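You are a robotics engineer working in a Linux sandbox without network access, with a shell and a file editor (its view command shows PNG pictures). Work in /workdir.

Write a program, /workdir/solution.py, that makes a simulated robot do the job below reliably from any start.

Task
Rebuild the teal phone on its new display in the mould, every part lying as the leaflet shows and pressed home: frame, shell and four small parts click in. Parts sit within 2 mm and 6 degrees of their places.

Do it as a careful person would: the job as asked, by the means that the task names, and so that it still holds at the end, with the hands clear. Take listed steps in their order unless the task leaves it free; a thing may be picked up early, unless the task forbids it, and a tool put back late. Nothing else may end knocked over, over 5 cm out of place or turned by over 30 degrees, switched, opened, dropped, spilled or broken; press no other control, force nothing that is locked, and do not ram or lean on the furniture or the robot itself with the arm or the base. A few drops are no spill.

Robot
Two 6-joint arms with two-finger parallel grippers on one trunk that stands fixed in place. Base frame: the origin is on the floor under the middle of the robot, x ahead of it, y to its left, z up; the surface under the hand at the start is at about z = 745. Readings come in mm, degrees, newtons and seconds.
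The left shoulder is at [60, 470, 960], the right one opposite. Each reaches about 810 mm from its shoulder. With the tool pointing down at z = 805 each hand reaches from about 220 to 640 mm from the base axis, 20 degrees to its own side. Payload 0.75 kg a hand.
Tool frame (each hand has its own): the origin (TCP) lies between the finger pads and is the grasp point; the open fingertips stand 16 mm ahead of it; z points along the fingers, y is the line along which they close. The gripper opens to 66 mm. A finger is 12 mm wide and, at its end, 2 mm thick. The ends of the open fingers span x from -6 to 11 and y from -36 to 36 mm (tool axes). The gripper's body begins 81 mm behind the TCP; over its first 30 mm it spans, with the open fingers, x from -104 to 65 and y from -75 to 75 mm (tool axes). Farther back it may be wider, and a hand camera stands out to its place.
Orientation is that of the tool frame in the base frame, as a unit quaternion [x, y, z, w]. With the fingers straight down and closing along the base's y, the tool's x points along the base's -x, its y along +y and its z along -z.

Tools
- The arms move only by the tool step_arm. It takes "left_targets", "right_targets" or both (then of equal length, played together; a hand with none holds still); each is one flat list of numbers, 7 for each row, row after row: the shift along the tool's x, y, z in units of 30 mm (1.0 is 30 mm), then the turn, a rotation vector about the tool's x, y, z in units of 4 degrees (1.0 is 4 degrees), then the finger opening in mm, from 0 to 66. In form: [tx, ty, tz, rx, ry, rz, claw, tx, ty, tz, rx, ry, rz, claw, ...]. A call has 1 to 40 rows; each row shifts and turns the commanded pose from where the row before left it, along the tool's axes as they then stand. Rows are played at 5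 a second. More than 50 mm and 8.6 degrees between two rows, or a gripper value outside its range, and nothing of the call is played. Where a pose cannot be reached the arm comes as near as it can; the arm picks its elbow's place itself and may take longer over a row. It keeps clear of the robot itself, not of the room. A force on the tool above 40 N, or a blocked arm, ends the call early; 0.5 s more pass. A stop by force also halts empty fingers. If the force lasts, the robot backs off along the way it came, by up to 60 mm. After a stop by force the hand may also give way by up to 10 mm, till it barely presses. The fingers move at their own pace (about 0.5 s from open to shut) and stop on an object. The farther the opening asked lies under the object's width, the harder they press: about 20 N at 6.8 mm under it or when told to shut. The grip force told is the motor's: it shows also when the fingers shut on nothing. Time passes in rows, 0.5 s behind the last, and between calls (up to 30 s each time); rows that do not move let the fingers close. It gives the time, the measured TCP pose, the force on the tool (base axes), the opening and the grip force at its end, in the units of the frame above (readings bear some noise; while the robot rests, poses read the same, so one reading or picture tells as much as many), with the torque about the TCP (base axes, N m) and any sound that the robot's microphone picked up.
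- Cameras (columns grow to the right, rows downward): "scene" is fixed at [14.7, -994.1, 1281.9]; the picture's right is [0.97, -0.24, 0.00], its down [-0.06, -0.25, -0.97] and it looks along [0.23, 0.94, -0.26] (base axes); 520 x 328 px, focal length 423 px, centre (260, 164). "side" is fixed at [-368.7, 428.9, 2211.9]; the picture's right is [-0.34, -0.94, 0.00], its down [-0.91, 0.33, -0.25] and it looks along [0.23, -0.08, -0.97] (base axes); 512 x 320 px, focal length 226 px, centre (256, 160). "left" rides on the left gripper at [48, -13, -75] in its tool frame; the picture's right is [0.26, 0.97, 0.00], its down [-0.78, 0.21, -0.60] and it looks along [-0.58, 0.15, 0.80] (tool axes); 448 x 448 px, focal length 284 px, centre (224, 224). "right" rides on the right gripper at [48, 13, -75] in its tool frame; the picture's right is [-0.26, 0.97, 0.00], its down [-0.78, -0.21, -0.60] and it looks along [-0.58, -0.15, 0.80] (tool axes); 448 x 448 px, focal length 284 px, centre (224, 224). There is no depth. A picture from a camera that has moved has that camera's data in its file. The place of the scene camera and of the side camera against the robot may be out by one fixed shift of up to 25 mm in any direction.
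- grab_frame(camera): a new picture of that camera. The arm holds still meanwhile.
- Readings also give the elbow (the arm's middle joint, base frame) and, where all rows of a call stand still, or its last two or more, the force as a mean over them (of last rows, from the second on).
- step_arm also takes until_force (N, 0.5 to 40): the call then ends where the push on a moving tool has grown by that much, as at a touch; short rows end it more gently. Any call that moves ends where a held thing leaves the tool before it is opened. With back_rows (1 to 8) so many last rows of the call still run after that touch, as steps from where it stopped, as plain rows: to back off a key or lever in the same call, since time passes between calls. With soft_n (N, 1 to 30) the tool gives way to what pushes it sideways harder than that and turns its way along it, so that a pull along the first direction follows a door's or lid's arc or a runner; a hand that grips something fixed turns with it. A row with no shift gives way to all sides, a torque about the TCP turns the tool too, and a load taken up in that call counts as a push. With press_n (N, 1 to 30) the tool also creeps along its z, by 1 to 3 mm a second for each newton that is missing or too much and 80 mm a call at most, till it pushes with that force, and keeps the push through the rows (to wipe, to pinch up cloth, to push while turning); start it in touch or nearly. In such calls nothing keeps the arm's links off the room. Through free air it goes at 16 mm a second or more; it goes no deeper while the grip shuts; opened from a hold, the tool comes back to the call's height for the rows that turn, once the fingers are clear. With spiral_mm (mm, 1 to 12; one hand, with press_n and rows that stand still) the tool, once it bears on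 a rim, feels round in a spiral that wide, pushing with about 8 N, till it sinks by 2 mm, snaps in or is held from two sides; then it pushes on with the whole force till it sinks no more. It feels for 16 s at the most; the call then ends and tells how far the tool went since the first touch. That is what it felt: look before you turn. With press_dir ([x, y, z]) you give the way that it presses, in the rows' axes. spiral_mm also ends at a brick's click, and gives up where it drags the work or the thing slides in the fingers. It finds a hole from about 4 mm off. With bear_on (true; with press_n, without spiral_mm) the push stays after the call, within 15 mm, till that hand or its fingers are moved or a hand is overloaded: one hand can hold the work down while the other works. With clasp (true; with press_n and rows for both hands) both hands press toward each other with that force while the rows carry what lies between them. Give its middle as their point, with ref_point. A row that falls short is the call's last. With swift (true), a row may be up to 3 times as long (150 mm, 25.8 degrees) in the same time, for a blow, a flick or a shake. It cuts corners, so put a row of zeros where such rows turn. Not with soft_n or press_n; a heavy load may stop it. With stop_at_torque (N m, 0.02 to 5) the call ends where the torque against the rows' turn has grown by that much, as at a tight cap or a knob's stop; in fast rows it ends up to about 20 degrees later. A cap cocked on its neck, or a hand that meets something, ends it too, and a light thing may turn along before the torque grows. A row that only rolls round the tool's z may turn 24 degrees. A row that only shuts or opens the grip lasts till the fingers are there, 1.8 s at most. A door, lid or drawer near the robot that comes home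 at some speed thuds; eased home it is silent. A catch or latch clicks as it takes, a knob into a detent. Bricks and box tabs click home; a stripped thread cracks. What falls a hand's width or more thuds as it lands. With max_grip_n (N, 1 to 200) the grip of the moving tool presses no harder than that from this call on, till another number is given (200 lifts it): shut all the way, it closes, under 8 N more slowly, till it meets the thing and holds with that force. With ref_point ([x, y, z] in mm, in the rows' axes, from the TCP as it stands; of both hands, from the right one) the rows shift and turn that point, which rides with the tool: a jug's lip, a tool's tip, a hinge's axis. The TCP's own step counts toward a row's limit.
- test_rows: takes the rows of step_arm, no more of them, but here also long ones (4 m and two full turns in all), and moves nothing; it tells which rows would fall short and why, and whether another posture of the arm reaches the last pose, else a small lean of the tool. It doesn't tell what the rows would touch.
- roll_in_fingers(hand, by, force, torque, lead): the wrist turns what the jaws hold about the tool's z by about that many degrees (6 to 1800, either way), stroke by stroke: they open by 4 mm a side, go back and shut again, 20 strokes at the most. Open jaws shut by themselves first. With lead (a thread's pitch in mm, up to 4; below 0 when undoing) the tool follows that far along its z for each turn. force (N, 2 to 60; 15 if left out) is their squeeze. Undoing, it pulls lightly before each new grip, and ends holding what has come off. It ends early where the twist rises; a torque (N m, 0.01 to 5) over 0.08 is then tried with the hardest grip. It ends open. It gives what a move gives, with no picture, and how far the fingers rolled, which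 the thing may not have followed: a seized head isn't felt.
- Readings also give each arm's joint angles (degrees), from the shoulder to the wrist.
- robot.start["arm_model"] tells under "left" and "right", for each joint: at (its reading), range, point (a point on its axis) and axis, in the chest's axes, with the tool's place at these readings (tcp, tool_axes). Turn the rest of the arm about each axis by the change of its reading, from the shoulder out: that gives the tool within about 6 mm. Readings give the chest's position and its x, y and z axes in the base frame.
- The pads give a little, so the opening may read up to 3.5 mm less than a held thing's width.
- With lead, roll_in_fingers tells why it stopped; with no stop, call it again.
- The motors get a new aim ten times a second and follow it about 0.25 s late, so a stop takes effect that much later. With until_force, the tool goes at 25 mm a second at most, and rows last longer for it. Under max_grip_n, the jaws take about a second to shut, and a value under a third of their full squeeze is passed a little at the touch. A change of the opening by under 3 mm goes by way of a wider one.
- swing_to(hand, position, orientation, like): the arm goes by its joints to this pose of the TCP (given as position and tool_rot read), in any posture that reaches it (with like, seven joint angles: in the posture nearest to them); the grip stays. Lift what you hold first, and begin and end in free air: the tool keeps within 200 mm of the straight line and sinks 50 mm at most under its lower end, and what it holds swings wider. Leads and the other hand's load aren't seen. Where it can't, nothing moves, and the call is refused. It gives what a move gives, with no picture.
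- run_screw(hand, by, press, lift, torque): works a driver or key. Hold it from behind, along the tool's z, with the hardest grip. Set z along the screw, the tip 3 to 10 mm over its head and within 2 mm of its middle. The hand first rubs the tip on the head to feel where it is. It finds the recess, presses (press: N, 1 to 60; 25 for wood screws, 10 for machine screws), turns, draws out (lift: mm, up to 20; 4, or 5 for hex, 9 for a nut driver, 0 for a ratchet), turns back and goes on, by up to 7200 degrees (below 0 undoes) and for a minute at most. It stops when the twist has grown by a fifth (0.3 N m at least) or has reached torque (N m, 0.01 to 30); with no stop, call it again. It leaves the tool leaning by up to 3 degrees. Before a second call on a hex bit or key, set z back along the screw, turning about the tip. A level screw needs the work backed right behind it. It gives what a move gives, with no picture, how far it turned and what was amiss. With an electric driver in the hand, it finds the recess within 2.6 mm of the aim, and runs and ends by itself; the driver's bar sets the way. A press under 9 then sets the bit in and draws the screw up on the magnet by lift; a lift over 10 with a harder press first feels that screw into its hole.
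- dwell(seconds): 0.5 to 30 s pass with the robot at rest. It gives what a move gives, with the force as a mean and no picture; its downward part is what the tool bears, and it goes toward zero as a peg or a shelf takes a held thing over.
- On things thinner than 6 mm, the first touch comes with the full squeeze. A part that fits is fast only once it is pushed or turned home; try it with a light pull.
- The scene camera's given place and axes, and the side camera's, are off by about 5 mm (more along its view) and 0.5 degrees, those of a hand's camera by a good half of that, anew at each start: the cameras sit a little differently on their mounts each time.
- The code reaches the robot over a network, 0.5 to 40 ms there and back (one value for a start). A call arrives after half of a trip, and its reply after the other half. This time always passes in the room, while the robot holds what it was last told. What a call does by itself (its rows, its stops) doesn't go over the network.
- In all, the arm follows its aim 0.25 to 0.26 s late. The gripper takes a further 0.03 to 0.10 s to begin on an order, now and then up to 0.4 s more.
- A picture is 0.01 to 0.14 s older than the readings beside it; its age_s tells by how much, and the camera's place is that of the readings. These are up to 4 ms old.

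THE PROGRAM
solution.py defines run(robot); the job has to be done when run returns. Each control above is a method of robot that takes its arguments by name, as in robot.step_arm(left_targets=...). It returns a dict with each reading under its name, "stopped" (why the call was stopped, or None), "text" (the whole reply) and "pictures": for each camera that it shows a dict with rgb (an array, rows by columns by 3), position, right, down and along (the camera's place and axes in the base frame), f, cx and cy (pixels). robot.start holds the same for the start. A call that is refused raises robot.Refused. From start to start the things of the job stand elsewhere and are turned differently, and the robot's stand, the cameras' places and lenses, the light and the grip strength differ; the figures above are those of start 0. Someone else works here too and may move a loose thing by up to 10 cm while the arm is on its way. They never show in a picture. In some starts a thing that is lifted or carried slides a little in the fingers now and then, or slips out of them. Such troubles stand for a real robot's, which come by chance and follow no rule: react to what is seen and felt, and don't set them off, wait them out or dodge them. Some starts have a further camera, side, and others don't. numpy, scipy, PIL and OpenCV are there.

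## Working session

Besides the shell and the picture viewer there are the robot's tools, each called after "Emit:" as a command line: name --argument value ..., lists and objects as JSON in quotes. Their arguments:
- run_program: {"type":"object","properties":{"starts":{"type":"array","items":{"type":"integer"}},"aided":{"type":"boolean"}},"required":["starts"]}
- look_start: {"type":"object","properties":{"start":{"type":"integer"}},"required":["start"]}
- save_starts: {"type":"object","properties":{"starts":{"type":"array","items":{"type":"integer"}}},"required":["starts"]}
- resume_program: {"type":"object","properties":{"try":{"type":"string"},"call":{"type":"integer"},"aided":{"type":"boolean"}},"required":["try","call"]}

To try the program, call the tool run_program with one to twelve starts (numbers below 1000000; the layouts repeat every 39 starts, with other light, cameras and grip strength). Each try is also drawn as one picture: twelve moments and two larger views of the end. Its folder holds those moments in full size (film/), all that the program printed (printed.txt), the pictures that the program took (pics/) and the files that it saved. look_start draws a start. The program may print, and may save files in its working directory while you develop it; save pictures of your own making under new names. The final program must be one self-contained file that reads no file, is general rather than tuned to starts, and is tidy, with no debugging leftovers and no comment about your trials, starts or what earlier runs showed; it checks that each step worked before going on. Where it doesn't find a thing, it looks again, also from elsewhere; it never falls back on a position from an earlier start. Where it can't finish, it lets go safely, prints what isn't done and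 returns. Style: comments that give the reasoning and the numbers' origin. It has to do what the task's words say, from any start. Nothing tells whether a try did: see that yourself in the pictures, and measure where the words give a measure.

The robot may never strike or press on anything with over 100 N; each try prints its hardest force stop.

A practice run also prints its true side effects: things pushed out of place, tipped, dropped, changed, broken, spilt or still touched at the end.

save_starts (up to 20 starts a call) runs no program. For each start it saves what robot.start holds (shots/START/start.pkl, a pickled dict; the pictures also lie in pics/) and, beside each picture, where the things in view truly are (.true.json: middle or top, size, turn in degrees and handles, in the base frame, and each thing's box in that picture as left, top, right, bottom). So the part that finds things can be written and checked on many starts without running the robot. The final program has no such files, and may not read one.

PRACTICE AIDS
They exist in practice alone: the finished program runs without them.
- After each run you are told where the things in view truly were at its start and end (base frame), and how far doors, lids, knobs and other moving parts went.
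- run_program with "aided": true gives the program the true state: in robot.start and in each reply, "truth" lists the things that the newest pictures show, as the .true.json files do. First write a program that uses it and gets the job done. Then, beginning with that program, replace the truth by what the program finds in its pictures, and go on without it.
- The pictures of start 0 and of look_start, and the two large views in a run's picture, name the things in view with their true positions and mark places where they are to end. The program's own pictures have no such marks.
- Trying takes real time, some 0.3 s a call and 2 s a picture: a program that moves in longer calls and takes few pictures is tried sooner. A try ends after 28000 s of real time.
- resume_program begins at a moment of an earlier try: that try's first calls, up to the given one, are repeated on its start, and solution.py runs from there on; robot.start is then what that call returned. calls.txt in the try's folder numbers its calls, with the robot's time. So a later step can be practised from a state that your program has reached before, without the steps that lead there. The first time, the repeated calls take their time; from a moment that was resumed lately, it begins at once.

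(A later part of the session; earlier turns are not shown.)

```bash
cd /workdir && awk '$1>=840 && $1<=1440' runs/036_start30/log.txt | cut -c1-200 | grep -v "carried\|goal \|seen\|relaxed" | head -120
```

```text
841 882s fix mould 9 0.82 245 [0.13 -0.17 -0.24 -0.06 0.14 0.15] sd [0.04 0.06 0.05 0.07 0.06 0.06]
841 882s measure main 0.86 290 [-0.39 0.04 -0.07 0.02 -0.45 -0.01]
841 882s measure main 0.86 292 [-0.42 0.05 -0.12 0.06 -0.44 -0.03]
842 883s opened 7.10
847 889s fix mould 9 0.76 284 [-1.11 -0.53 0.17 0.13 0.46 -0.02] sd [0.07 0.10 0.09 0.08 0.08 0.07]
849 893s fix mould 9 0.87 320 [-1.06 0.16 -0.46 0.08 -0.22 0.23] sd [0.05 0.07 0.06 0.06 0.07 0.05]
851 898s fix mould 9 0.71 319 [-0.19 -0.50 0.29 -0.15 -0.43 0.20] sd [0.08 0.08 0.10 0.06 0.06 0.07]
853 901s fix mould 5 0.87 507 [0.02 0.03 -0.21 -0.35 -0.13 0.19] sd [0.06 0.04 0.07 0.04 0.06 0.03]
853 901s phone 0.68 [-0.01 -0.02 -0.02 -0.00 -0.00 0.02]
853 901s measure main 0.80 1123 [-0.05 0.57 0.10 -0.46 -0.15 -0.56]
853 901s INSPECT main 0.80 [-0.05 0.57 0.10 -0.46 -0.15 -0.56] 0.72 4 T [289.0, -3.0, 772.0] yaw -87.0 tilt 0 [770.0, 773.0]
853 901s DONE main
853 901s grasp shield [0.00 0.00 0.50] -0.00 25.20 37.20 True None
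867 916s fix modules 9 0.93 281 [-0.14 -0.11 -0.11 -0.02 0.57 -0.17] sd [0.06 0.05 0.05 0.06 0.04 0.03]
867 916s measure shield 0.85 92 [0.11 0.06 -0.00 -0.00 -0.00 0.19]
870 918s fix modules 9 0.84 321 [0.06 -0.21 0.10 0.10 0.41 -0.06] sd [0.04 0.03 0.05 0.05 0.04 0.03]
870 918s measure shield 0.79 90 [-0.02 0.00 -0.00 -0.00 -0.00 -0.35]
876 922s at part shield [0.15 0.95 -0.12 -0.24 0.26 -0.48] 0.13 -3.50
878 924s fix modules 9 0.90 151 [-0.08 -0.12 0.26 0.20 0.48 -0.05] sd [0.04 0.03 0.06 0.07 0.05 0.04]
878 924s gripped 0.00 [0.01 0.09 -0.29]
899 940s fix mould 5 0.96 434 [0.12 0.18 -0.18 0.19 -0.39 -0.16] sd [0.04 0.05 0.07 0.09 0.07 0.04]
899 940s measure shield 0.67 56 [0.09 0.02 -0.20 -0.04 -1.62 0.04]
899 940s measure shield 0.66 56 [0.21 0.03 -0.28 -0.06 7.58 -0.07]
902 942s fix mould 9 0.95 416 [0.21 0.01 -0.14 0.16 -0.36 -0.08] sd [0.04 0.04 0.07 0.09 0.06 0.05]
902 942s measure shield 0.69 57 [0.10 0.03 -0.19 -0.04 -1.49 0.03]
902 942s measure shield 0.67 56 [0.16 0.05 -0.39 -0.04 6.19 0.02]
910 948s at lead shield [-0.46 -0.55 2.15] 0.20
910 948s down [-0.46 -0.55 2.15] 0.20
912 949s fix mould 9 0.78 309 [-0.20 0.19 0.08 0.21 -0.25 0.10] sd [0.03 0.04 0.06 0.08 0.07 0.05]
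912 949s measure shield 0.87 81 [0.15 0.02 -0.13 -0.01 -0.42 0.09]
912 949s measure shield 0.88 82 [-0.01 0.06 -0.47 0.01 -0.22 0.08]
913 950s opened 7.00
918 956s fix mould 9 0.61 342 [-0.31 0.06 0.04 0.13 0.32 -0.07] sd [0.06 0.05 0.07 0.06 0.09 0.06]
920 960s fix mould 9 0.83 450 [-0.07 0.27 -0.16 0.08 -0.11 -0.02] sd [0.04 0.08 0.06 0.06 0.06 0.04]
922 964s fix mould 9 0.73 444 [0.30 -0.45 0.22 -0.07 -0.38 -0.06] sd [0.08 0.07 0.11 0.06 0.06 0.07]
924 968s fix mould 9 0.75 620 [-0.08 -0.28 -0.08 -0.34 -0.19 0.19] sd [0.05 0.03 0.06 0.04 0.06 0.03]
924 968s phone 0.61 [0.00 -0.02 -0.02 -0.02 -0.02 -0.00]
924 968s measure shield 0.86 394 [-0.22 -0.06 1.13 -1.40 -1.22 0.08]
924 968s INSPECT shield 0.86 [-0.22 -0.06 1.13 -1.40 -1.22 0.08] 0.28 4 T [279.0, -1.0, 774.0] yaw -87.0 tilt 0 [773.0, 775.0]
926 970s fix mould 5 0.87 814 [0.05 0.34 -0.10 -0.23 -0.05 0.10] sd [0.04 0.03 0.06 0.04 0.06 0.03]
933 976s touch shield [0.79 0.33 0.40] 3.25
934 976s   press 6.85
935 977s TEXT ['heard: snap, pop'] None
935 977s   press 4.15
936 978s TEXT ['heard: snap'] None
941 981s fix mould 9 0.72 579 [-0.28 0.24 -0.39 -0.41 0.02 0.08] sd [0.05 0.04 0.08 0.04 0.07 0.03]
943 985s fix mould 9 0.78 487 [0.27 -0.14 0.01 -0.08 -0.35 -0.19] sd [0.07 0.06 0.10 0.06 0.06 0.06]
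945 989s fix mould 9 0.83 456 [0.29 0.47 0.02 0.17 -0.10 -0.08] sd [0.04 0.07 0.06 0.06 0.06 0.04]
947 993s fix mould 9 0.62 344 [-0.72 0.21 0.24 0.12 0.33 -0.08] sd [0.06 0.05 0.07 0.06 0.09 0.06]
947 993s phone 0.61 [-0.02 -0.02 -0.02 -0.02 -0.00 -0.01]
947 993s measure shield 0.88 402 [-0.02 -0.11 -0.07 -1.30 -1.60 0.04]
947 993s INSPECT shield 0.88 [-0.02 -0.11 -0.07 -1.30 -1.60 0.04] 0.12 4 T [279.0, -1.0, 772.0] yaw -87.0 tilt 0 [771.0, 774.0]
947 993s DONE shield
947 993s grasp cam [0.00 0.00 1.40] -90.00 11 23 True None
959 1005s fix modules 9 1.00 51 [-0.13 -0.21 -0.39 0.09 0.05 0.09] sd [0.26 0.11 0.19 0.11 0.09 0.12]
959 1005s measure cam 0.90 54 [-0.16 0.35 -0.00 -0.00 0.00 0.53]
962 1007s fix modules 9 0.93 97 [-0.02 -0.09 -0.31 0.03 0.04 0.03] sd [0.09 0.05 0.20 0.13 0.08 0.14]
962 1007s measure cam 0.87 52 [-0.01 0.02 -0.00 -0.00 0.00 0.71]
969 1012s at part cam [1.03 -0.28 1.20 -0.02 0.16 0.44] -1.09 -3.00
971 1014s fix modules 9 1.00 34 [-0.06 -0.10 -0.08 -0.00 0.03 0.02] sd [0.39 0.10 0.27 0.15 0.12 0.14]
971 1014s gripped -0.90 [-0.95 -1.24 -0.15]
989 1028s fix mould 9 0.80 620 [-0.01 0.08 0.10 -0.07 -0.30 0.16] sd [0.05 0.03 0.07 0.06 0.10 0.03]
989 1028s measure cam 0.67 22 [0.02 -0.75 -0.13 0.98 0.00 0.03]
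989 1028s measure cam 0.76 25 [0.00 -0.64 -0.21 3.64 0.01 -0.03]
992 1030s fix mould 9 0.76 541 [0.13 -0.04 0.10 -0.03 -0.28 0.02] sd [0.03 0.03 0.07 0.06 0.10 0.03]
992 1030s measure cam 0.61 20 [0.02 -0.68 -0.15 0.29 0.01 0.02]
992 1030s measure cam 0.61 20 [0.01 -0.84 -0.00 0.73 0.01 0.01]
998 1034s TEXT ['heard: snap'] None
998 1034s at lead cam [-0.54 0.32 1.23] 3.10
998 1034s down [-0.54 0.32 1.23] 3.10
1000 1035s fix mould 9 0.76 444 [1.12 0.33 0.03 -0.18 -0.04 -0.10] sd [0.02 0.02 0.06 0.06 0.10 0.03]
1000 1035s measure cam 0.67 22 [0.03 -0.60 -0.09 0.96 0.01 0.03]
1000 1035s measure cam 0.79 27 [0.03 -1.07 1.08 2.61 0.02 0.01]
1000 1035s WIDE
1001 1036s opened 9.10
1006 1042s fix mould 9 0.85 743 [0.04 -0.39 -0.25 -0.28 0.43 0.10] sd [0.04 0.03 0.06 0.04 0.06 0.03]
1008 1046s fix mould 9 0.75 468 [0.19 -0.18 0.46 0.24 -0.32 0.08] sd [0.06 0.03 0.07 0.05 0.06 0.06]
1010 1051s fix mould 9 0.83 431 [-0.13 0.29 0.47 -0.02 0.15 -0.06] sd [0.03 0.07 0.05 0.06 0.05 0.04]
1012 1055s fix mould 9 0.66 401 [-0.56 0.14 0.01 0.15 0.43 -0.14] sd [0.06 0.07 0.10 0.07 0.09 0.05]
1012 1055s phone 0.72 [0.02 -0.01 -0.03 -0.01 -0.01 -0.05]
1012 1055s measure cam 0.78 179 [0.22 -0.13 -0.22 0.32 1.00 1.61]
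1012 1055s INSPECT cam 0.78 [0.22 -0.13 -0.22 0.32 1.00 1.61] 0.42 4 T [302.0, 2.0, 773.0] yaw -86.0 tilt 0 [771.0, 776.0]
1012 1055s DONE cam
1012 1055s grasp charge [7.30 -2.10 1.80] 180.00 8.20 14.20 True None
1024 1069s fix modules 9 1.00 120 [-0.04 0.55 -0.51 0.05 0.07 0.18] sd [0.13 0.14 0.19 0.09 0.11 0.08]
1024 1069s measure charge 0.66 101 [0.21 0.47 -0.00 0.00 0.00 -0.04]
1027 1071s fix modules 9 0.76 178 [-0.12 0.41 -0.28 -0.06 0.05 0.16] sd [0.06 0.05 0.11 0.08 0.13 0.06]
1027 1071s measure charge 0.67 100 [-0.00 -0.01 -0.00 0.00 0.00 -0.08]
1034 1076s at part charge [0.49 1.00 -0.38 -0.44 0.34 0.15] 0.31 -3.60
1036 1077s fix modules 9 0.94 65 [-0.13 -0.02 -0.11 -0.13 0.10 -0.06] sd [0.11 0.21 0.22 0.10 0.15 0.10]
1036 1077s gripped 0.30 [-0.99 0.76 -0.65]
1056 1093s fix mould 9 0.87 208 [0.57 -0.00 0.18 -0.09 0.20 0.11] sd [0.08 0.09 0.09 0.11 0.08 0.07]
1056 1093s measure charge 0.47 55 [-0.79 -0.28 0.09 -0.03 -0.04 0.35]
1056 1093s measure charge 0.51 58 [-1.32 -0.14 1.66 -0.00 -2.54 0.17]
1059 1095s fix mould 9 0.84 184 [0.05 0.08 0.36 -0.11 0.29 -0.05] sd [0.07 0.07 0.08 0.11 0.07 0.07]
1059 1095s measure charge 0.46 53 [-0.81 -0.30 0.17 -0.10 0.25 0.36]
1059 1095s measure charge 0.64 72 [-1.56 -0.10 2.46 0.00 -5.72 0.21]
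1064 1098s at lead charge [0.30 -0.02 3.47] 0.90
1067 1101s down [0.70 -0.06 -0.21] 3.50
1069 1102s fix mould 9 0.79 154 [0.04 -1.36 0.23 -0.01 0.13 0.04] sd [0.05 0.05 0.07 0.10 0.07 0.07]
1069 1102s measure charge 0.73 88 [-0.28 -0.26 0.10 0.06 1.11 0.04]
1069 1102s measure charge 0.87 105 [-1.27 -0.11 2.04 0.07 7.43 0.06]
1070 1103s opened 3.80
1075 1107s fix mould 9 0.88 264 [0.46 0.28 0.39 -0.21 0.35 -0.02] sd [0.05 0.06 0.05 0.06 0.06 0.06]
1077 1111s fix mould 9 0.80 317 [0.22 0.18 0.20 0.17 -0.04 0.49] sd [0.06 0.08 0.06 0.07 0.06 0.07]
1079 1116s fix mould 9 0.81 514 [-0.46 0.59 -0.08 0.17 0.18 -0.20] sd [0.07 0.05 0.08 0.04 0.06 0.04]
1081 1120s fix mould 9 0.65 329 [-0.20 0.23 -0.42 0.13 0.37 0.06] sd [0.09 0.07 0.09 0.07 0.09 0.07]
1081 1120s phone 0.76 [-0.01 0.01 -0.01 -0.01 0.01 0.10]
1081 1120s measure charge 0.74 444 [0.08 0.30 -0.16 0.07 0.44 1.77]
1081 1120s INSPECT charge 0.74 [0.08 0.30 -0.16 0.07 0.44 1.77] 0.62 4 T [296.0, -87.0, 772.0] yaw -84.0 tilt 0 [770.0, 774.0]
1081 1120s DONE charge
1081 1120s grasp speaker [0.00 0.00 2.00] -90.00 18.90 30.90 True None
1095 1133s fix modules 9 0.85 194 [-0.11 0.06 0.05 0.19 0.02 -0.12] sd [0.06 0.09 0.11 0.09 0.07 0.06]
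1095 1133s measure speaker 0.87 80 [-0.23 0.38 0.00 0.00 -0.00 -0.08]
1098 1134s fix modules 9 0.89 272 [0.19 -0.30 -0.23 0.09 -0.03 0.05] sd [0.04 0.04 0.08 0.07 0.05 0.04]
1098 1134s measure speaker 0.83 76 [-0.01 -0.04 -0.00 0.00 0.00 -0.16]
1104 1139s at part speaker [0.07 -0.56 0.10 -0.00 0.38 0.09] -0.09 -2.80
1106 1141s fix modules 9 0.96 181 [-0.13 0.10 0.02 -0.04 0.08 -0.32] sd [0.05 0.07 0.10 0.08 0.06 0.05]
1106 1141s gripped -0.30 [0.52 -0.31 -0.02]
1127 1157s fix mould 9 0.77 386 [0.72 -0.45 0.05 -0.01 -0.20 0.13] sd [0.06 0.08 0.06 0.08 0.08 0.04]
```

```bash
cd /workdir && awk '$1>=60 && $1<=520' runs/036_start30/log.txt | cut -c1-210 | grep -v "carried\|goal " | head -120
```

```text
62 57s slide mould 0 -0.55
65 67s slid [-16.9 -2.95] [-2.00 12.9 4.90] 44.00
66 70s slid [-16.7 -2.84] [10.1 -4.70 5.70] 44.00
67 74s slid [-14.7 -3.17] [12.5 -4.90 5.70] 44.00
75 83s sight mould 0.77 [285.0 -41.0 745.0] -90.52
75 83s fix mould 16 0.97 283 [-4.79 -0.34 -0.43 -0.07 0.13 3.06] sd [0.46 0.44 0.29 0.12 0.13 0.06]
77 84s fix mould 5 0.98 266 [-0.61 0.17 0.01 -0.20 0.08 -0.01] sd [0.25 0.24 0.18 0.09 0.11 0.05]
77 84s now mould [283.1 -39.4 744.6] -87.59 [0.00 0.19 -0.58 -0.66 2.20 1.65]
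79 86s fix mould 9 0.97 175 [-0.38 0.05 0.00 -0.04 0.11 -0.03] sd [0.14 0.25 0.11 0.11 0.10 0.06]
79 86s grasp display [0.00 0.00 -1.40] 180.00 59 66 True None
91 94s fix panels 9 0.97 195 [0.61 -0.75 -0.63 0.13 -0.15 0.06] sd [0.09 0.10 0.07 0.07 0.07 0.06]
91 94s measure display 0.97 260 [0.15 0.02 -0.00 -0.00 -0.00 -0.04]
94 96s fix panels 9 0.96 396 [0.20 -0.23 -0.09 0.15 -0.09 -0.12] sd [0.03 0.06 0.05 0.05 0.05 0.03]
94 96s measure display 0.96 256 [0.01 0.00 -0.00 -0.00 -0.00 0.01]
100 101s at part display [0.54 -1.10 0.15 0.21 0.22 -0.13] -0.15 -4.40
102 102s fix panels 9 0.90 71 [-0.14 0.03 -0.12 0.03 -0.03 -0.02] sd [0.10 0.13 0.08 0.09 0.11 0.07]
102 102s gripped -0.90 [-0.03 -0.01 -0.20]
109 108s TEXT ['stopped (left hand): the held thing left the tool; the commanded pose is now the measured one'] stopped (left hand): the held thing left the tool; the commanded pose is now the measured one
109 108s TROUBLE display Astray [380.9 259.5 768.5]
121 118s guess display 0.00 [388.9 273.2 754.4] -61.92 19.23 T [394.0, 275.0, 755.0] yaw -61.0 tilt 17 [745.0, 764.0]
123 134s fix panels 5 0.96 52 [0.05 -0.13 -0.08 -0.04 -0.02 0.03] sd [0.27 0.29 0.25 0.13 0.13 0.10]
125 139s fix panels 5 0.91 534 [-0.29 -0.04 -0.03 0.20 -0.11 -0.11] sd [0.16 0.18 0.20 0.06 0.04 0.05]
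125 139s close display 16.60 [388.7 273.7 754.7] -61.42 18.40
125 139s measure display 0.93 557 [-1.10 -1.87 -0.11 -1.06 -0.96 -0.17]
125 139s STRAY display panels [386.6 273.9 754.1] [17.3 0.24 -0.04] -61.87 up T [394.0, 275.0, 755.0] yaw -61.0 tilt 17 [745.0, 764.0]
127 153s fix mould 5 0.98 175 [-0.23 -0.06 0.08 -0.00 0.21 -0.03] sd [0.12 0.23 0.11 0.11 0.10 0.06]
127 153s grasp display [0.00 0.00 0.56] 180.00 59 63.50 True None
139 162s fix panels 9 0.87 167 [0.38 -0.20 0.41 0.15 -0.15 0.13] sd [0.31 0.26 0.23 0.11 0.08 0.13]
139 162s measure display 0.79 200 [0.12 -0.02 -0.01 -0.00 -0.00 -0.10]
142 163s fix panels 9 0.87 340 [0.10 -0.10 -0.26 -0.03 -0.19 0.01] sd [0.05 0.07 0.07 0.06 0.05 0.04]
142 163s measure display 0.84 217 [0.05 -0.00 -0.00 -0.00 -0.00 -0.03]
147 167s at part display [-0.52 0.93 -1.01 -0.09 0.15 0.15] 1.25 4.60
149 173s MISSED 0.00
153 177s TROUBLE display Astray [386.4 273.8 753.4]
164 186s guess display 0.00 [393.4 276.8 755.6] -61.59 18.55 T [400.0, 278.0, 756.0] yaw -61.0 tilt 19 [745.0, 766.0]
166 201s fix panels 5 0.57 41 [-0.29 -0.30 -0.05 -0.05 0.05 -0.03] sd [0.28 0.29 0.31 0.14 0.13 0.14]
168 206s fix panels 5 0.91 524 [1.61 0.73 0.40 0.12 -0.14 0.01] sd [0.16 0.16 0.19 0.06 0.05 0.05]
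168 206s close display 7.21 [393.4 277.5 755.4] -61.83 21.75
168 206s measure display 0.69 417 [0.91 -2.76 -3.76 -5.50 -1.07 0.33]
168 206s STRAY display panels [392.8 276.2 750.9] [16.2 -0.20 0.03] -61.87 up T [400.0, 278.0, 756.0] yaw -61.0 tilt 19 [745.0, 766.0]
170 219s fix mould 5 0.96 174 [-0.36 0.20 0.07 0.01 0.18 -0.01] sd [0.13 0.23 0.11 0.11 0.10 0.06]
170 219s grasp display
181 230s pull display [2.22 -0.07 3.88] 8.40 [-43.3 -29.8]
185 234s TROUBLE display Astray [392.8 276.2 750.9]
190 238s guess display 0.00 [393.4 276.5 754.5] -60.82 17.65 T [400.0, 277.0, 756.0] yaw -61.0 tilt 19 [745.0, 766.0]
192 248s fix panels 5 0.94 64 [0.78 0.37 -0.09 -0.04 -0.13 0.12] sd [0.26 0.27 0.23 0.12 0.13 0.09]
194 253s fix panels 5 0.92 530 [0.29 0.38 0.19 0.19 -0.03 -0.10] sd [0.15 0.17 0.19 0.06 0.04 0.05]
194 253s close display 6.41 [392.7 276.6 754.6] -61.70 16.92
194 253s measure display 0.90 536 [-0.08 -0.61 0.65 2.46 -0.18 -0.13]
194 253s STRAY display panels [392.0 276.3 755.0] [19.4 0.22 -0.04] -61.88 up T [400.0, 277.0, 756.0] yaw -61.0 tilt 19 [745.0, 766.0]
196 263s fix mould 5 0.97 176 [0.06 0.16 -0.06 -0.03 0.19 0.09] sd [0.12 0.23 0.11 0.10 0.09 0.05]
196 263s grasp display [0.00 0.00 0.58] 180.00 59 63.50 True None
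208 272s fix panels 9 0.88 215 [0.48 -0.14 0.15 0.10 0.10 0.05] sd [0.24 0.24 0.18 0.10 0.07 0.12]
208 272s measure display 0.77 198 [0.18 0.00 -0.01 -0.00 0.00 0.05]
211 274s fix panels 9 0.84 370 [0.14 0.16 -0.21 0.11 -0.10 -0.10] sd [0.05 0.06 0.07 0.06 0.05 0.04]
211 274s measure display 0.83 215 [0.05 -0.00 -0.00 -0.00 -0.00 -0.05]
217 278s at part display [-0.07 0.63 -0.57 0.10 0.08 -0.10] 0.74 5.80
220 280s fix panels 9 0.84 76 [0.04 -0.15 0.18 -0.01 -0.17 0.14] sd [0.39 0.28 0.23 0.12 0.11 0.14]
220 280s gripped -0.50 [0.73 -0.26 -0.15]
223 284s TEXT ['stopped (left hand): the held thing left the tool; the commanded pose is now the measured one'] stopped (left hand): the held thing left the tool; the commanded pose is now the measured one
223 284s TROUBLE display Astray [399.2 277.1 763.9]
235 293s guess display 0.00 [386.8 279.6 753.6] -61.27 18.96 T [394.0, 280.0, 755.0] yaw -61.0 tilt 17 [745.0, 764.0]
237 309s fix panels 5 0.94 64 [-0.01 0.13 -0.23 -0.01 0.03 0.05] sd [0.28 0.29 0.24 0.12 0.13 0.09]
239 314s fix panels 5 0.91 514 [0.22 -0.07 0.04 0.12 -0.12 -0.11] sd [0.16 0.15 0.17 0.06 0.04 0.05]
239 314s close display 7.55 [386.9 279.2 753.0] -61.46 16.44
239 314s measure display 0.91 547 [-0.12 -0.42 0.78 1.13 -0.05 -0.32]
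239 314s STRAY display panels [386.3 279.0 753.6] [17.6 0.22 -0.03] -61.78 up T [394.0, 280.0, 755.0] yaw -61.0 tilt 17 [745.0, 764.0]
241 327s fix mould 5 0.97 172 [-0.24 0.12 -0.04 -0.01 0.24 0.01] sd [0.13 0.22 0.11 0.10 0.09 0.06]
241 327s grasp display [0.00 0.00 0.56] 180.00 59 63.50 True None
253 336s fix panels 9 0.87 185 [0.13 -0.13 0.19 0.06 0.06 0.09] sd [0.30 0.25 0.22 0.11 0.07 0.12]
253 336s measure display 0.76 191 [0.13 0.07 -0.01 -0.00 -0.00 -0.09]
256 338s fix panels 9 0.86 349 [-0.05 -0.08 -0.27 -0.04 -0.10 -0.08] sd [0.05 0.07 0.07 0.06 0.05 0.04]
256 338s measure display 0.85 219 [0.04 -0.00 -0.00 -0.00 -0.00 -0.02]
261 341s at part display [-0.41 0.83 -0.97 -0.20 0.39 -0.30] 1.20 2.50
264 344s fix panels 9 0.83 52 [0.06 -0.15 0.16 -0.03 -0.09 0.15] sd [0.40 0.29 0.23 0.13 0.12 0.15]
264 344s gripped -0.60 [0.98 -0.17 -0.05]
270 350s TEXT ['stopped (left hand): the held thing left the tool; the commanded pose is now the measured one'] stopped (left hand): the held thing left the tool; the commanded pose is now the measured one
270 350s TROUBLE display Astray [366.6 247.9 767.9]
282 359s guess display 0.00 [376.7 262.3 748.1] -63.53 4.65 T [382.0, 263.0, 750.0] yaw -63.0 tilt 7 [745.0, 754.0]
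284 375s fix panels 9 1.00 20 [-0.05 0.08 -0.02 0.01 0.00 -0.02] sd [0.46 0.38 0.32 0.15 0.14 0.18]
286 380s fix panels 9 0.90 549 [-0.21 0.22 0.01 0.20 0.03 -0.05] sd [0.16 0.19 0.19 0.05 0.04 0.05]
286 380s close display 18.33 [376.0 263.0 748.2] -63.59 2.90
286 380s measure display 0.87 516 [0.00 -1.59 0.11 3.80 -0.15 -0.00]
286 380s STRAY display panels [374.6 262.3 748.2] [6.67 0.22 -0.01] -63.60 up T [382.0, 263.0, 750.0] yaw -63.0 tilt 7 [745.0, 754.0]
288 394s fix mould 5 0.97 173 [-0.06 0.08 0.04 -0.05 0.11 0.09] sd [0.12 0.23 0.11 0.10 0.09 0.06]
288 394s grasp display [0.00 0.00 -0.28] 180.00 59 66 True None
298 402s fix panels 9 0.79 26 [0.16 -0.14 0.14 -0.02 -0.04 0.04] sd [0.39 0.25 0.26 0.14 0.13 0.16]
298 402s measure display 0.84 217 [0.09 0.16 -0.01 -0.00 0.00 -0.06]
301 404s fix panels 9 0.83 232 [0.09 0.05 -0.37 -0.04 -0.00 -0.04] sd [0.05 0.07 0.08 0.09 0.10 0.04]
301 404s measure display 0.83 217 [-0.01 -0.00 -0.00 -0.00 0.00 0.00]
307 408s at part display [-0.20 0.41 -0.51 0.00 0.15 -0.20] 0.56 7.30
310 410s fix panels 9 1.00 7 [0.04 -0.06 0.04 -0.00 -0.01 0.00] sd [0.43 0.38 0.28 0.15 0.15 0.21]
310 410s gripped -0.60 [1.02 0.45 -0.11]
333 429s fix mould 5 1.00 22 [-0.07 -0.06 0.06 -0.01 0.01 0.03] sd [0.18 0.35 0.32 0.13 0.15 0.15]
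333 429s measure display 0.75 194 [0.80 0.11 0.14 -0.49 -0.19 0.15]
333 429s measure display 0.75 195 [0.87 0.11 0.14 -0.50 -0.15 0.16]
336 431s fix mould 9 1.00 62 [-0.17 -0.35 0.40 -0.04 -0.01 -0.04] sd [0.12 0.29 0.08 0.11 0.13 0.08]
336 431s measure display 0.78 204 [0.78 0.10 0.14 -0.44 -0.17 0.15]
336 431s measure display 0.79 205 [0.86 0.10 0.13 -0.44 -0.13 0.16]
341 435s at lead display [0.38 -0.40 4.80] -0.20
344 437s down [-0.33 -0.27 -0.29] 3.00
345 438s relaxed [-0.32 -0.17 -0.29] -3.10
346 438s fix mould 9 1.00 70 [0.06 -0.16 0.27 0.02 -0.01 -0.02] sd [0.08 0.26 0.07 0.10 0.11 0.07]
346 438s measure display 0.84 218 [0.80 0.10 0.32 -0.20 -0.05 0.14]
346 438s measure display 0.85 220 [0.86 0.10 0.35 -0.25 0.01 0.15]
346 438s seen [-0.33 -0.33 -0.14] T [291.0, -38.0, 768.0] yaw -87.0 tilt 0 [767.0, 769.0]
347 439s opened 6.80
351 444s fix mould 5 0.99 125 [-1.04 0.21 0.19 0.11 -0.18 0.06] sd [0.10 0.23 0.09 0.11 0.08 0.06]
353 448s fix mould 9 1.00 111 [0.43 -0.50 0.02 0.11 -0.05 -0.10] sd [0.18 0.35 0.10 0.08 0.13 0.05]
355 452s fix mould 9 0.98 122 [0.68 0.55 0.54 0.25 0.03 -0.08] sd [0.07 0.24 0.08 0.11 0.06 0.08]
357 456s fix mould 5 0.93 112 [-0.28 0.64 -0.18 0.19 0.06 0.21] sd [0.19 0.27 0.12 0.10 0.12 0.05]
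357 456s measure display 0.82 943 [0.18 -0.30 -0.44 -0.15 -0.12 -0.05]
357 456s INSPECT display 0.82 [0.18 -0.30 -0.44 -0.15 -0.12 -0.05] 0.35 4 T [291.0, -38.0, 768.0] yaw -87.0 tilt 0 [767.0, 769.0]
357 456s DONE display
357 456s grasp frame [0.00 0.00 -0.90] 180.00 59 66 True None
371 471s fix panels 9 0.63 62 [-0.41 0.65 -0.23 0.08 0.02 0.04] sd [0.26 0.26 0.27 0.13 0.10 0.09]
371 471s measure frame 0.86 304 [-0.06 0.12 -0.01 0.00 0.00 0.08]
374 472s fix panels 9 0.84 381 [-0.06 0.04 -0.03 0.13 -0.08 -0.06] sd [0.03 0.03 0.06 0.05 0.07 0.03]
374 472s measure frame 0.86 307 [0.01 -0.01 0.00 -0.00 -0.00 -0.01]
381 478s at part frame [-0.12 -0.25 0.34 0.19 -0.12 -0.13] -0.33 -4.30
```

```bash
cd /workdir && awk '$1>=1127 && $1<=1440' runs/036_start30/log.txt | cut -c1-190 | grep -v "carried\|goal \|relaxed\| fix \| measure " | head -120
```

```text
1135 1163s at lead speaker [-0.01 -0.50 1.43] -0.20
1136 1164s TEXT ['heard: snap'] None
1136 1164s down [-0.11 -0.37 0.43] 1.70
1138 1164s seen [-0.03 0.08 0.45] T [275.0, -89.0, 773.0] yaw -86.0 tilt 0 [771.0, 775.0]
1139 1165s opened 3.80
1150 1185s phone 0.72 [0.03 -0.04 -0.01 -0.01 0.02 -0.05]
1150 1185s INSPECT speaker 0.77 [0.18 0.08 -0.26 0.42 -0.58 0.07] 0.18 4 T [275.0, -89.0, 773.0] yaw -86.0 tilt 0 [770.0, 775.0]
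1150 1185s DONE speaker
1150 1185s grasp jack [0.00 0.00 2.00] 180.00 6.45 18.45 True None
1171 1205s at part jack [0.56 -0.61 -0.02 0.18 0.11 0.35] 0.02 -4.50
1173 1207s gripped -0.35 [-0.72 -0.27 -0.07]
1201 1228s at lead jack [0.45 -0.34 0.86] -0.50
1204 1230s down [0.13 -0.25 0.25] 3.70
1206 1231s seen [0.03 -0.34 -0.09] T [313.0, -89.0, 773.0] yaw -86.0 tilt 0 [771.0, 775.0]
1206 1231s WIDE
1207 1232s TEXT ['heard: pop'] None
1207 1232s opened 9.20
1210 1234s MEND speaker
1218 1248s TEXT ['heard: snap'] None
1218 1248s touch speaker [0.24 0.03 0.29] 3.60
1220 1249s TEXT ['heard: pop'] None
1222 1251s MEND cam
1231 1258s TEXT ['heard: pop'] None
1231 1258s touch cam [0.91 0.88 -0.04] 11.55
1232 1259s TEXT ['heard: snap'] None
1234 1260s MEND shield
1242 1274s touch shield [0.44 0.14 0.98] 3.00
1243 1274s   press 3.40
1244 1275s TEXT ['heard: pop'] None
1244 1275s   press 9.60
1245 1276s TEXT ['heard: snap'] None
1248 1278s MEND frame
1257 1290s touch frame [0.36 0.40 0.57] 5.65
1261 1293s MEND speaker
1269 1301s TEXT ['heard: snap'] None
1269 1301s touch speaker [-0.49 0.77 0.34] 2.70
1281 1320s phone 0.59 [-0.03 0.00 -0.02 -0.00 0.02 -0.02]
1281 1320s INSPECT jack 0.77 [-0.18 -0.68 -0.22 -3.10 -1.36 2.20] 0.95 4 T [314.0, -88.0, 772.0] yaw -86.0 tilt 0 [770.0, 775.0]
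1281 1320s DONE jack
1281 1320s grasp batt [0.00 0.00 2.00] 180.00 43.20 55.20 True None
1305 1342s at part batt [0.33 -0.67 0.62 0.06 -0.09 0.17] -0.53 -2.20
1307 1344s gripped -0.70 [-0.12 -0.39 0.02]
1342 1371s at lead batt [-0.17 -0.44 0.95] -0.30
1345 1373s down [-0.25 -0.05 -0.34] 4.50
1347 1374s seen [-0.13 -0.15 -0.01] T [291.0, -46.0, 773.0] yaw -86.0 tilt 0 [770.0, 775.0]
1348 1375s opened 6.60
1359 1391s phone 0.51 [-0.02 -0.02 -0.01 -0.01 0.02 -0.00]
1359 1391s INSPECT batt 0.76 [-0.34 -0.24 -0.48 -0.55 0.71 -0.17] 0.40 4 T [291.0, -46.0, 773.0] yaw -86.0 tilt 0 [770.0, 775.0]
1359 1391s DONE batt
1359 1391s REVIEW
1367 1406s phone 0.74 [-0.03 -0.01 -0.02 -0.02 0.02 0.05]
1367 1406s INSPECT vib 0.79 [-0.06 0.33 -0.38 -0.08 3.63 0.00] 0.33 4 T [306.0, 19.0, 772.0] yaw -88.0 tilt 0 [770.0, 774.0]
1375 1421s phone 0.74 [-0.02 -0.03 -0.02 -0.00 -0.01 -0.01]
1375 1421s INSPECT selfie 0.51 [-0.04 0.41 -0.01 2.12 2.12 -3.22] 0.65 4 T [272.0, 16.0, 773.0] yaw -87.0 tilt 0 [770.0, 775.0]
1383 1435s phone 0.71 [-0.03 -0.01 -0.02 -0.01 0.00 0.01]
1383 1435s INSPECT ear 0.91 [-0.10 -0.23 0.19 0.10 4.25 -0.36] 0.25 4 T [289.0, 18.0, 772.0] yaw -86.0 tilt 0 [770.0, 774.0]
1391 1451s phone 0.72 [-0.02 -0.02 -0.01 -0.01 0.02 0.01]
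1391 1451s INSPECT charge 0.64 [-1.09 -1.32 -0.15 1.60 2.61 -11.9] 3.62 4 T [295.0, -86.0, 772.0] yaw -98.0 tilt 1 [770.0, 774.0]
1399 1466s phone 0.72 [-0.02 -0.01 -0.01 -0.01 0.02 0.02]
1399 1466s INSPECT charge 0.66 [-1.06 -1.30 -0.09 1.29 1.94 -11.8] 3.58 4 T [295.0, -86.0, 772.0] yaw -98.0 tilt 1 [770.0, 774.0]
1399 1466s grasp charge [8.45 -2.10 1.80] 180.00 8.20 12.70 True None
1413 1483s at part charge [0.48 0.52 -0.84 -0.01 0.13 0.43] 0.88 2.80
1416 1485s gripped -0.50 [-0.31 0.57 0.08]
1422 1490s TEXT ['stopped (right hand): the held thing left the tool; the commanded pose is now the measured one'] stopped (right hand): the held thing left the tool; the commanded pose is n
1422 1490s TROUBLE charge Astray [294.8 -85.1 784.6]
1427 1498s guess charge 0.00 [296.7 -90.9 767.9] -97.49 3.94 T [297.0, -89.0, 776.0] yaw -97.0 tilt 2 [774.0, 779.0]
1431 1512s close charge 4.50 [296.9 -91.5 771.0] -103.69 3.00
1431 1512s STRAY charge mould [295.9 -92.0 768.0] [0.00 0.00 0.00] -97.49 up T [297.0, -89.0, 776.0] yaw -97.0 tilt 2 [774.0, 779.0]
1437 1529s TROUBLE charge Trouble the mould is not where it was
1440 1533s sight mould 0.78 [293.8 -38.7 745.0] -86.87
```

```bash
cd /workdir && cat src/f_hand.py; cat al.py
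```

```text
# ---------------------------------------------------------------- the hands

# A finger as the hand camera shows it: tool x, distance out from the finger's inner face, tool z.
FINGER_EDGES = np.array([[(14.61, 15.36, -15), (8.08, 2.78, 15.83)], [(8.38, 0.02, 15.83), (-1.53, 0.02, 15.91)],
                         [(-1.53, 0.02, 15.91), (-17.7, 4.44, -30)]])
FINGER_BODY = np.array([(8.4, 0, 15.9), (8.1, 2.8, 15.9), (-1.5, 0, 15.9), (-1.5, 2.8, 15.9),
                        (22.4, 6.6, -52), (22.4, 30.5, -52), (-25.7, 6.6, -52), (-25.7, 30.5, -52)])
TIP = np.array([3.4, 0, 15.9])  # midway between the fingertips' ends


def on_finger(points, side, opening):
    return (points + (0, opening / 2, 0)) * (1, side, 1)


@cache
def fingers_and_body(opening, shut):
    """Points in the tool that fill the room which the fingers sweep between two openings, and the body's front."""
    points = [(x, side * y, TIP[2] - up) for up in (0, 4, 8, 14, 22, 32) for side in (-1, 1)
              for x in np.linspace(-1.5 - 0.35 * up, 8.4 + 0.21 * up, 5)
              for y in np.linspace(shut / 2, opening / 2 + 2.8 + 0.41 * up, 5)]
    return np.r_[points, lifted(lattice(175, 156, 6) - (19.5, 0), -75)]


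def gripping(place, yaw, height=0, lean=0):
    """The tool's pose with its fingertips at this height over a place."""
    return place @ flat(z=height, yaw=yaw) @ pose(axes=turn((0, lean, 0)) @ DOWN) @ pose(-TIP)


class Hand(Arm):
    """An arm with its camera, and what it has learnt from its pictures.

    The readings are off by millimetres and degrees, mostly because each joint's zero is off. A Kalman filter
    follows these six errors together with the stations' places (x, y, z and yaw each). The waist's error is taken
    as nil, so each hand has places of its own."""

    def __init__(self, robot, side):
        super().__init__(robot, side)
        self.mount = inv(self.pose) @ View(robot.start['pictures'][side]).told
        self.bias, self.place, self.unsure = np.zeros(6), {}, set()  # unsure: stations that must be sought anew
        self.doubt = spread(0, 0.6, 0.6, 2.5, 2.5, 4, *[0] * 4 * len(STATIONS))
        self.free = []  # the upward force read (the joints' friction) at each step of a free descent
        self.local = np.eye(4)  # what the last picture showed beyond the joints' errors

    @property
    def tool(self):
        """Where the tool truly is."""
        return self.local @ self.forward(self.joints(self.pose) + self.bias)

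    @property
    def tip(self):
        return carry(self.tool, TIP)

    def look(self):
        self.local = np.eye(4)
        reply = self.robot.grab_frame(camera=self.side)
        self.listen(reply)
        view = View(reply['pictures'][self.side], self.tool @ self.mount)
        for side in (-1, 1):
            view.hide(carry(self.tool, on_finger(FINGER_BODY, side, self.opening)))
        view.opening, view.fingers = self.grip, view.hidden.copy()
        if self.part:
            view.hide(corners(self.part, self.tool @ self.held))
        return view

    def loosen(self, station, shift, yaw, height=0):
        """Allow for a station having moved by about so much."""
        k = 6 + 4 * STATIONS.index(station)
        self.doubt[k:k + 4, k:k + 4] += spread(shift, shift, height, yaw)

    def fix(self, view, station, bodies):
        """Learn from a picture of a station, given as bodies in its own axes. Tells whether it was recognised."""
        pivot, place, k = pose(self.tip), self.place[station], 6 + 4 * STATIONS.index(station)
        effect = np.zeros((6, len(self.doubt)))  # how the station seems to move with each unknown
        effect[:, :6] = -self.gearing(self.joints(self.pose) + self.bias, self.tip)
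        effect[:3, k:k + 3], effect[5, k + 3] = np.eye(3), 1
        effect[:3, k + 3] = np.cross((0, 0, np.pi / 180), self.tip - place[:3, 3])
        leeway = effect @ self.doubt @ effect.T + spread(0.3, 0.3, 0.3, 0.15, 0.15, 0.15)
        pixels = 2 * np.sqrt(np.trace(leeway[:3, :3])) * view.focal / (view.camera[2, 3] - TABLE) + 3
        reaches = [reach for reach in (16, 9) if reach < 1.5 * pixels] + [5, 2]
        fit = align([view], [(slabs, place @ at) for slabs, at in bodies], range(len(bodies)), pivot, leeway, reaches)
        seen = twist(inv(pivot) @ fit.motion @ pivot)
        log('fix', station, reaches[0], fit.share, fit.count, seen, 'sd', np.sqrt(np.diag(fit.doubt)))
        view.entry.update(station=station, cam=inv(fit.motion @ place) @ view.camera, bodies=bodies, share=fit.share)
        if fit.share < 0.42 or fit.count < 12:
            return False
        gain = self.doubt @ effect.T @ np.linalg.inv(leeway)
        step, tool = gain @ seen, inv(fit.motion @ place) @ self.tool
        # Large steps are good only to first order, and the joints' errors change a little with posture.
        self.doubt += spread(*0.1 * step) - gain @ (leeway - fit.doubt) @ gain.T
        self.doubt[1:6, 1:6] += 0.01 ** 2 * np.eye(5)
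        self.bias += step[:6]
        for name, change in zip(STATIONS, step[6:].reshape(-1, 4)):
            if name in self.place:
                self.place[name] = flat(*self.place[name][:3, 3] + change[:3], yaw_of(self.place[name]) + change[3])
        self.local = np.eye(4)
        self.local = self.place[station] @ tool @ inv(self.tool)
        view.camera = self.tool @ self.mount
        return True

    def calibrate(self, views):
        """Fit the camera's place on the hand to the fingers' outlines. Gives the share of them that it explains."""
        steps = np.linspace(0.12, 0.88, 12)[:, None, None]
        samples = (FINGER_EDGES[:, 0] * (1 - steps) + FINGER_EDGES[:, 1] * steps).reshape(-1, 3)
        ahead = samples + 0.01 * np.tile(FINGER_EDGES[:, 1] - FINGER_EDGES[:, 0], (len(steps), 1))
        prior, change = np.diag(1 / np.square([3, 3, 3, 0.3, 0.3, 0.3])), np.zeros(6)
        for reach in (30, 20, 12, 6, 3, 3):
            slopes, found = [], []
            for view, side in ((view, side) for view in views for side in (-1, 1)):
                def pixels(points, extra=0):
                    return view.pixels(carry(inv(self.mount @ untwist(change + extra)), on_finger(points, side, view.opening)))
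                at = pixels(samples)
                normals = (pixels(ahead) - at)[:, ::-1] * (-side, side)
                normals /= norm(normals, axis=1, keepdims=True)
                shift, strength = dark_edge(view.image, at, normals, reach)
                keep = (strength > 1.2) & np.all((at > 2) & (at < view.size - 3), 1)
                slopes.append(np.array([((pixels(samples, k) - at) * normals).sum(1) * 100 for k in np.eye(6) / 100]).T[keep])
                found.append(shift[keep])
            slopes, found, step = np.concatenate(slopes), np.concatenate(found), np.zeros(6)
            for width in np.geomspace(reach, max(reach / 8, 0.3), 8):
                weighted = slopes.T / (1 + ((found - slopes @ step) / width) ** 2) / width ** 2
                step = np.linalg.solve(weighted @ slopes + prior, weighted @ found - prior @ change)
            change += step
        share = np.sum(np.abs(found - slopes @ step) < 0.5) / (2 * len(views) * len(samples))
        if share > 0.75:
            self.mount = self.mount @ untwist(change)
        return share

    def aim(self, goal, start=None):
        """The command that brings the tool to goal: each joint leads by its friction, the way it turns from start."""
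        joints = self.joints(inv(self.local) @ goal)
        way = joints - self.joints(inv(self.local) @ (self.tool if start is None else start))
        return self.forward(self.weightless(joints - self.bias) + STICTION * np.clip(way / 0.1, -1, 1))

    def go(self, goal):
        self.swing(self.aim(goal))

    def travel(self, goal, clear=TABLE + 110, pace=45, **options):
        """Go to a pose far off, keeping the fingertips at least this high on the way."""
        command, start, rows = self.command, self.tool, []
        for stop in (flat(z=max(0, clear - self.tip[2])) @ start, flat(z=max(0, clear - carry(goal, TIP)[2])) @ goal, goal):
            if norm(twist(inv(start) @ stop)) > 1e-6:
                rows += self.line(self.aim(stop, start), pace)
                self.command, start = rows[-1], stop
        self.command = command
        self.play(rows + rows[-1:], **options)

    def fingers(self, opening, force=200):
        self.grip = float(np.clip(opening, 0, 66))
        self.play([self.command], max_grip_n=force)

    def bearings(self, tool):
        """Level directions at a tool pose, inward and sideways, and how far the tool goes each way for a mm of descent.

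        On this slant shoulder, elbow and waist all keep turning one way, so none of them sticks. Going inward
        at twice the rate, the shoulder would stand still."""
        wrist = carry(tool, (0, 0, -HAND))
        outward, reach = self.outward(wrist), norm((wrist - self.shoulder)[:2])
        elbow_alone = np.tan(np.arccos(min(reach / (norm(UPPER_ARM) + FOREARM), 0.97)))
        return np.array([-outward, self.mirror * np.cross((0, 0, 1), outward)]), np.array([min(0.3, elbow_alone / 2), 0.2])

    def slant(self, tool):
        ways, rates = self.bearings(tool)
        return rates @ ways - (0, 0, 1)

    def above(self, goal, height):
        return flat(*-height * self.slant(goal)) @ goal

    def edge_down(self, drop, aside):
        """One short step down, and as nearly so far aside as no joint has to turn back for."""
        ways, rates = self.bearings(self.tool)
        self.swing(flat(*np.clip(ways @ aside, 0, 2.2 * drop * rates) @ ways - (0, 0, drop)) @ self.command)

    def run_in(self, goal, height):
        """Come down from some 15 mm higher to this height over goal, which takes up the slack in the joints."""
        self.go(self.above(goal, height + 7))
        self.go(self.above(goal, height))
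        self.free = [self.force[2]]

    def bearing(self):
        """How hard the hand bears on something. Friction alone reads as about 2.4 N on the way down."""
        return self.force[2] - np.clip(np.median(self.free), 2, 3.5)

    def creep(self, goal, height=0, slanting=True):
        """Come down towards goal, to this height over it or until something bears or clicks. Gives the height left."""
        target, sounds = carry(goal, TIP), self.sounds
        slant = self.slant(goal) if slanting else np.array([0, 0, -1])
        for _ in range(25):
            left = self.tip[2] - target[2]
            if left < height + 0.35 or self.bearing() > 2.5 or self.sounds > sounds:
                break
            if slanting and left > 2:
                self.free.append(self.force[2])
            drop = np.clip(0.55 * (left - height), 0.9, 4)
            self.edge_down(drop, drop * slant + 0.7 * (target - left * slant - self.tip))
        return self.tip[2] - target[2]

    def push(self, most):
        """Push straight down, harder by 1.5 N at a time, until a clip is heard or the hand bears with this force."""
        sounds = self.sounds
        for _ in range(8):
            if self.sounds == sounds and self.bearing() < most:
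                torques = -1.5 * self.gearing(self.joints(self.pose), carry(self.pose, TIP))[2] * 180 / np.pi / 1000
                self.swing(self.forward(self.joints(self.command) + torques / STIFFNESS))
                log('  press', self.bearing())

    def relax(self):
        """Take every joint's command back to the middle of its stiction: the hand stays, and no push is left."""
        self.swing(self.forward(self.weightless(self.joints(self.pose))))

    def haul(self, motion, press):
        """Press on what the fingertips touch, and slide it over the table by this motion."""
        goal = motion @ self.tool
        self.play([self.command] * 2, press_n=press)
        self.play(self.line(self.aim(goal), 10) + [self.aim(goal)] * 8, press_n=press)
        for _ in range(3):
            miss = (goal - self.tool)[:2, 3]
            log('slid', miss, self.force, self.opening)
            if norm(miss) < 12:
                break
            further = flat(*0.8 * miss) @ self.command
            self.play(self.line(further, 5) + [further] * 10, press_n=press)
        self.relax()  # the arm is wound up by some 30 mm, and would spring on when lifted

    def rise(self, height):
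        """Go up from the relaxed state. The first millimetres are by shoulder and wrist alone, which is straightest."""
        start, step = self.tip[2], np.array([0, -0.4, 0, 0, 0.35, 0])
        joints = self.joints(self.command) - STICTION * (0, 1, 0, 0, 0, 0)
        for count in range(1, 5):
            self.swing(self.forward(joints + step * count))
            if self.tip[2] > start + 4:
                break
        self.swing(flat(z=start + height - self.tip[2]) @ self.forward(self.joints(self.command) - STICTION * (0, 0, 1, 0, 0, 0)))

    def vantage(self, point, distance):
        """A tool pose that shows point in the free part of the picture, leaning outward as far as reach demands."""
        outward = self.outward(point)
        ray = self.mount[:3, :3] @ (0, -0.3, 1)
        for lean in range(0, 60, 5):
            axes = turn((0, 0, np.degrees(np.arctan2(outward[1], outward[0])))) @ turn((0, -lean, 0)) @ DOWN
            tool = pose(point - axes @ (self.mount[:3, 3] + distance * ray / norm(ray)), axes)
            if self.spare(tool) > 35:
                break
        return tool

# al.py run a b : arm log between calls
from sh import *
L=load(sys.argv[1].replace('_','_start'));a,b=int(sys.argv[2]),int(sys.argv[3])
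class R:start={'chest position':[0,0,959.9]}
for e in L:
    if e['k']=='arm' and a<=e['n']<=b:
        A=Arm.__new__(Arm);A.shoulder=np.array([60,-470 if e['h']=='right' else 470,959.9])
        print(e['n'],np.round(carry(e['tool'],TIP),1),'F',e['F'],'op',e['op'],e['ff'],'lag',np.round(A.joints(e['cmd'])-A.joints(e['pose']),2))
    if e['k']=='truth' and a<=e['n']<=b and len(sys.argv)>4:
        print(e['n'],[(t['name'][-7:],t['centre'],t['tilt']) for t in e['things'] if any(k in t['name'] for k in sys.argv[4:])])
```

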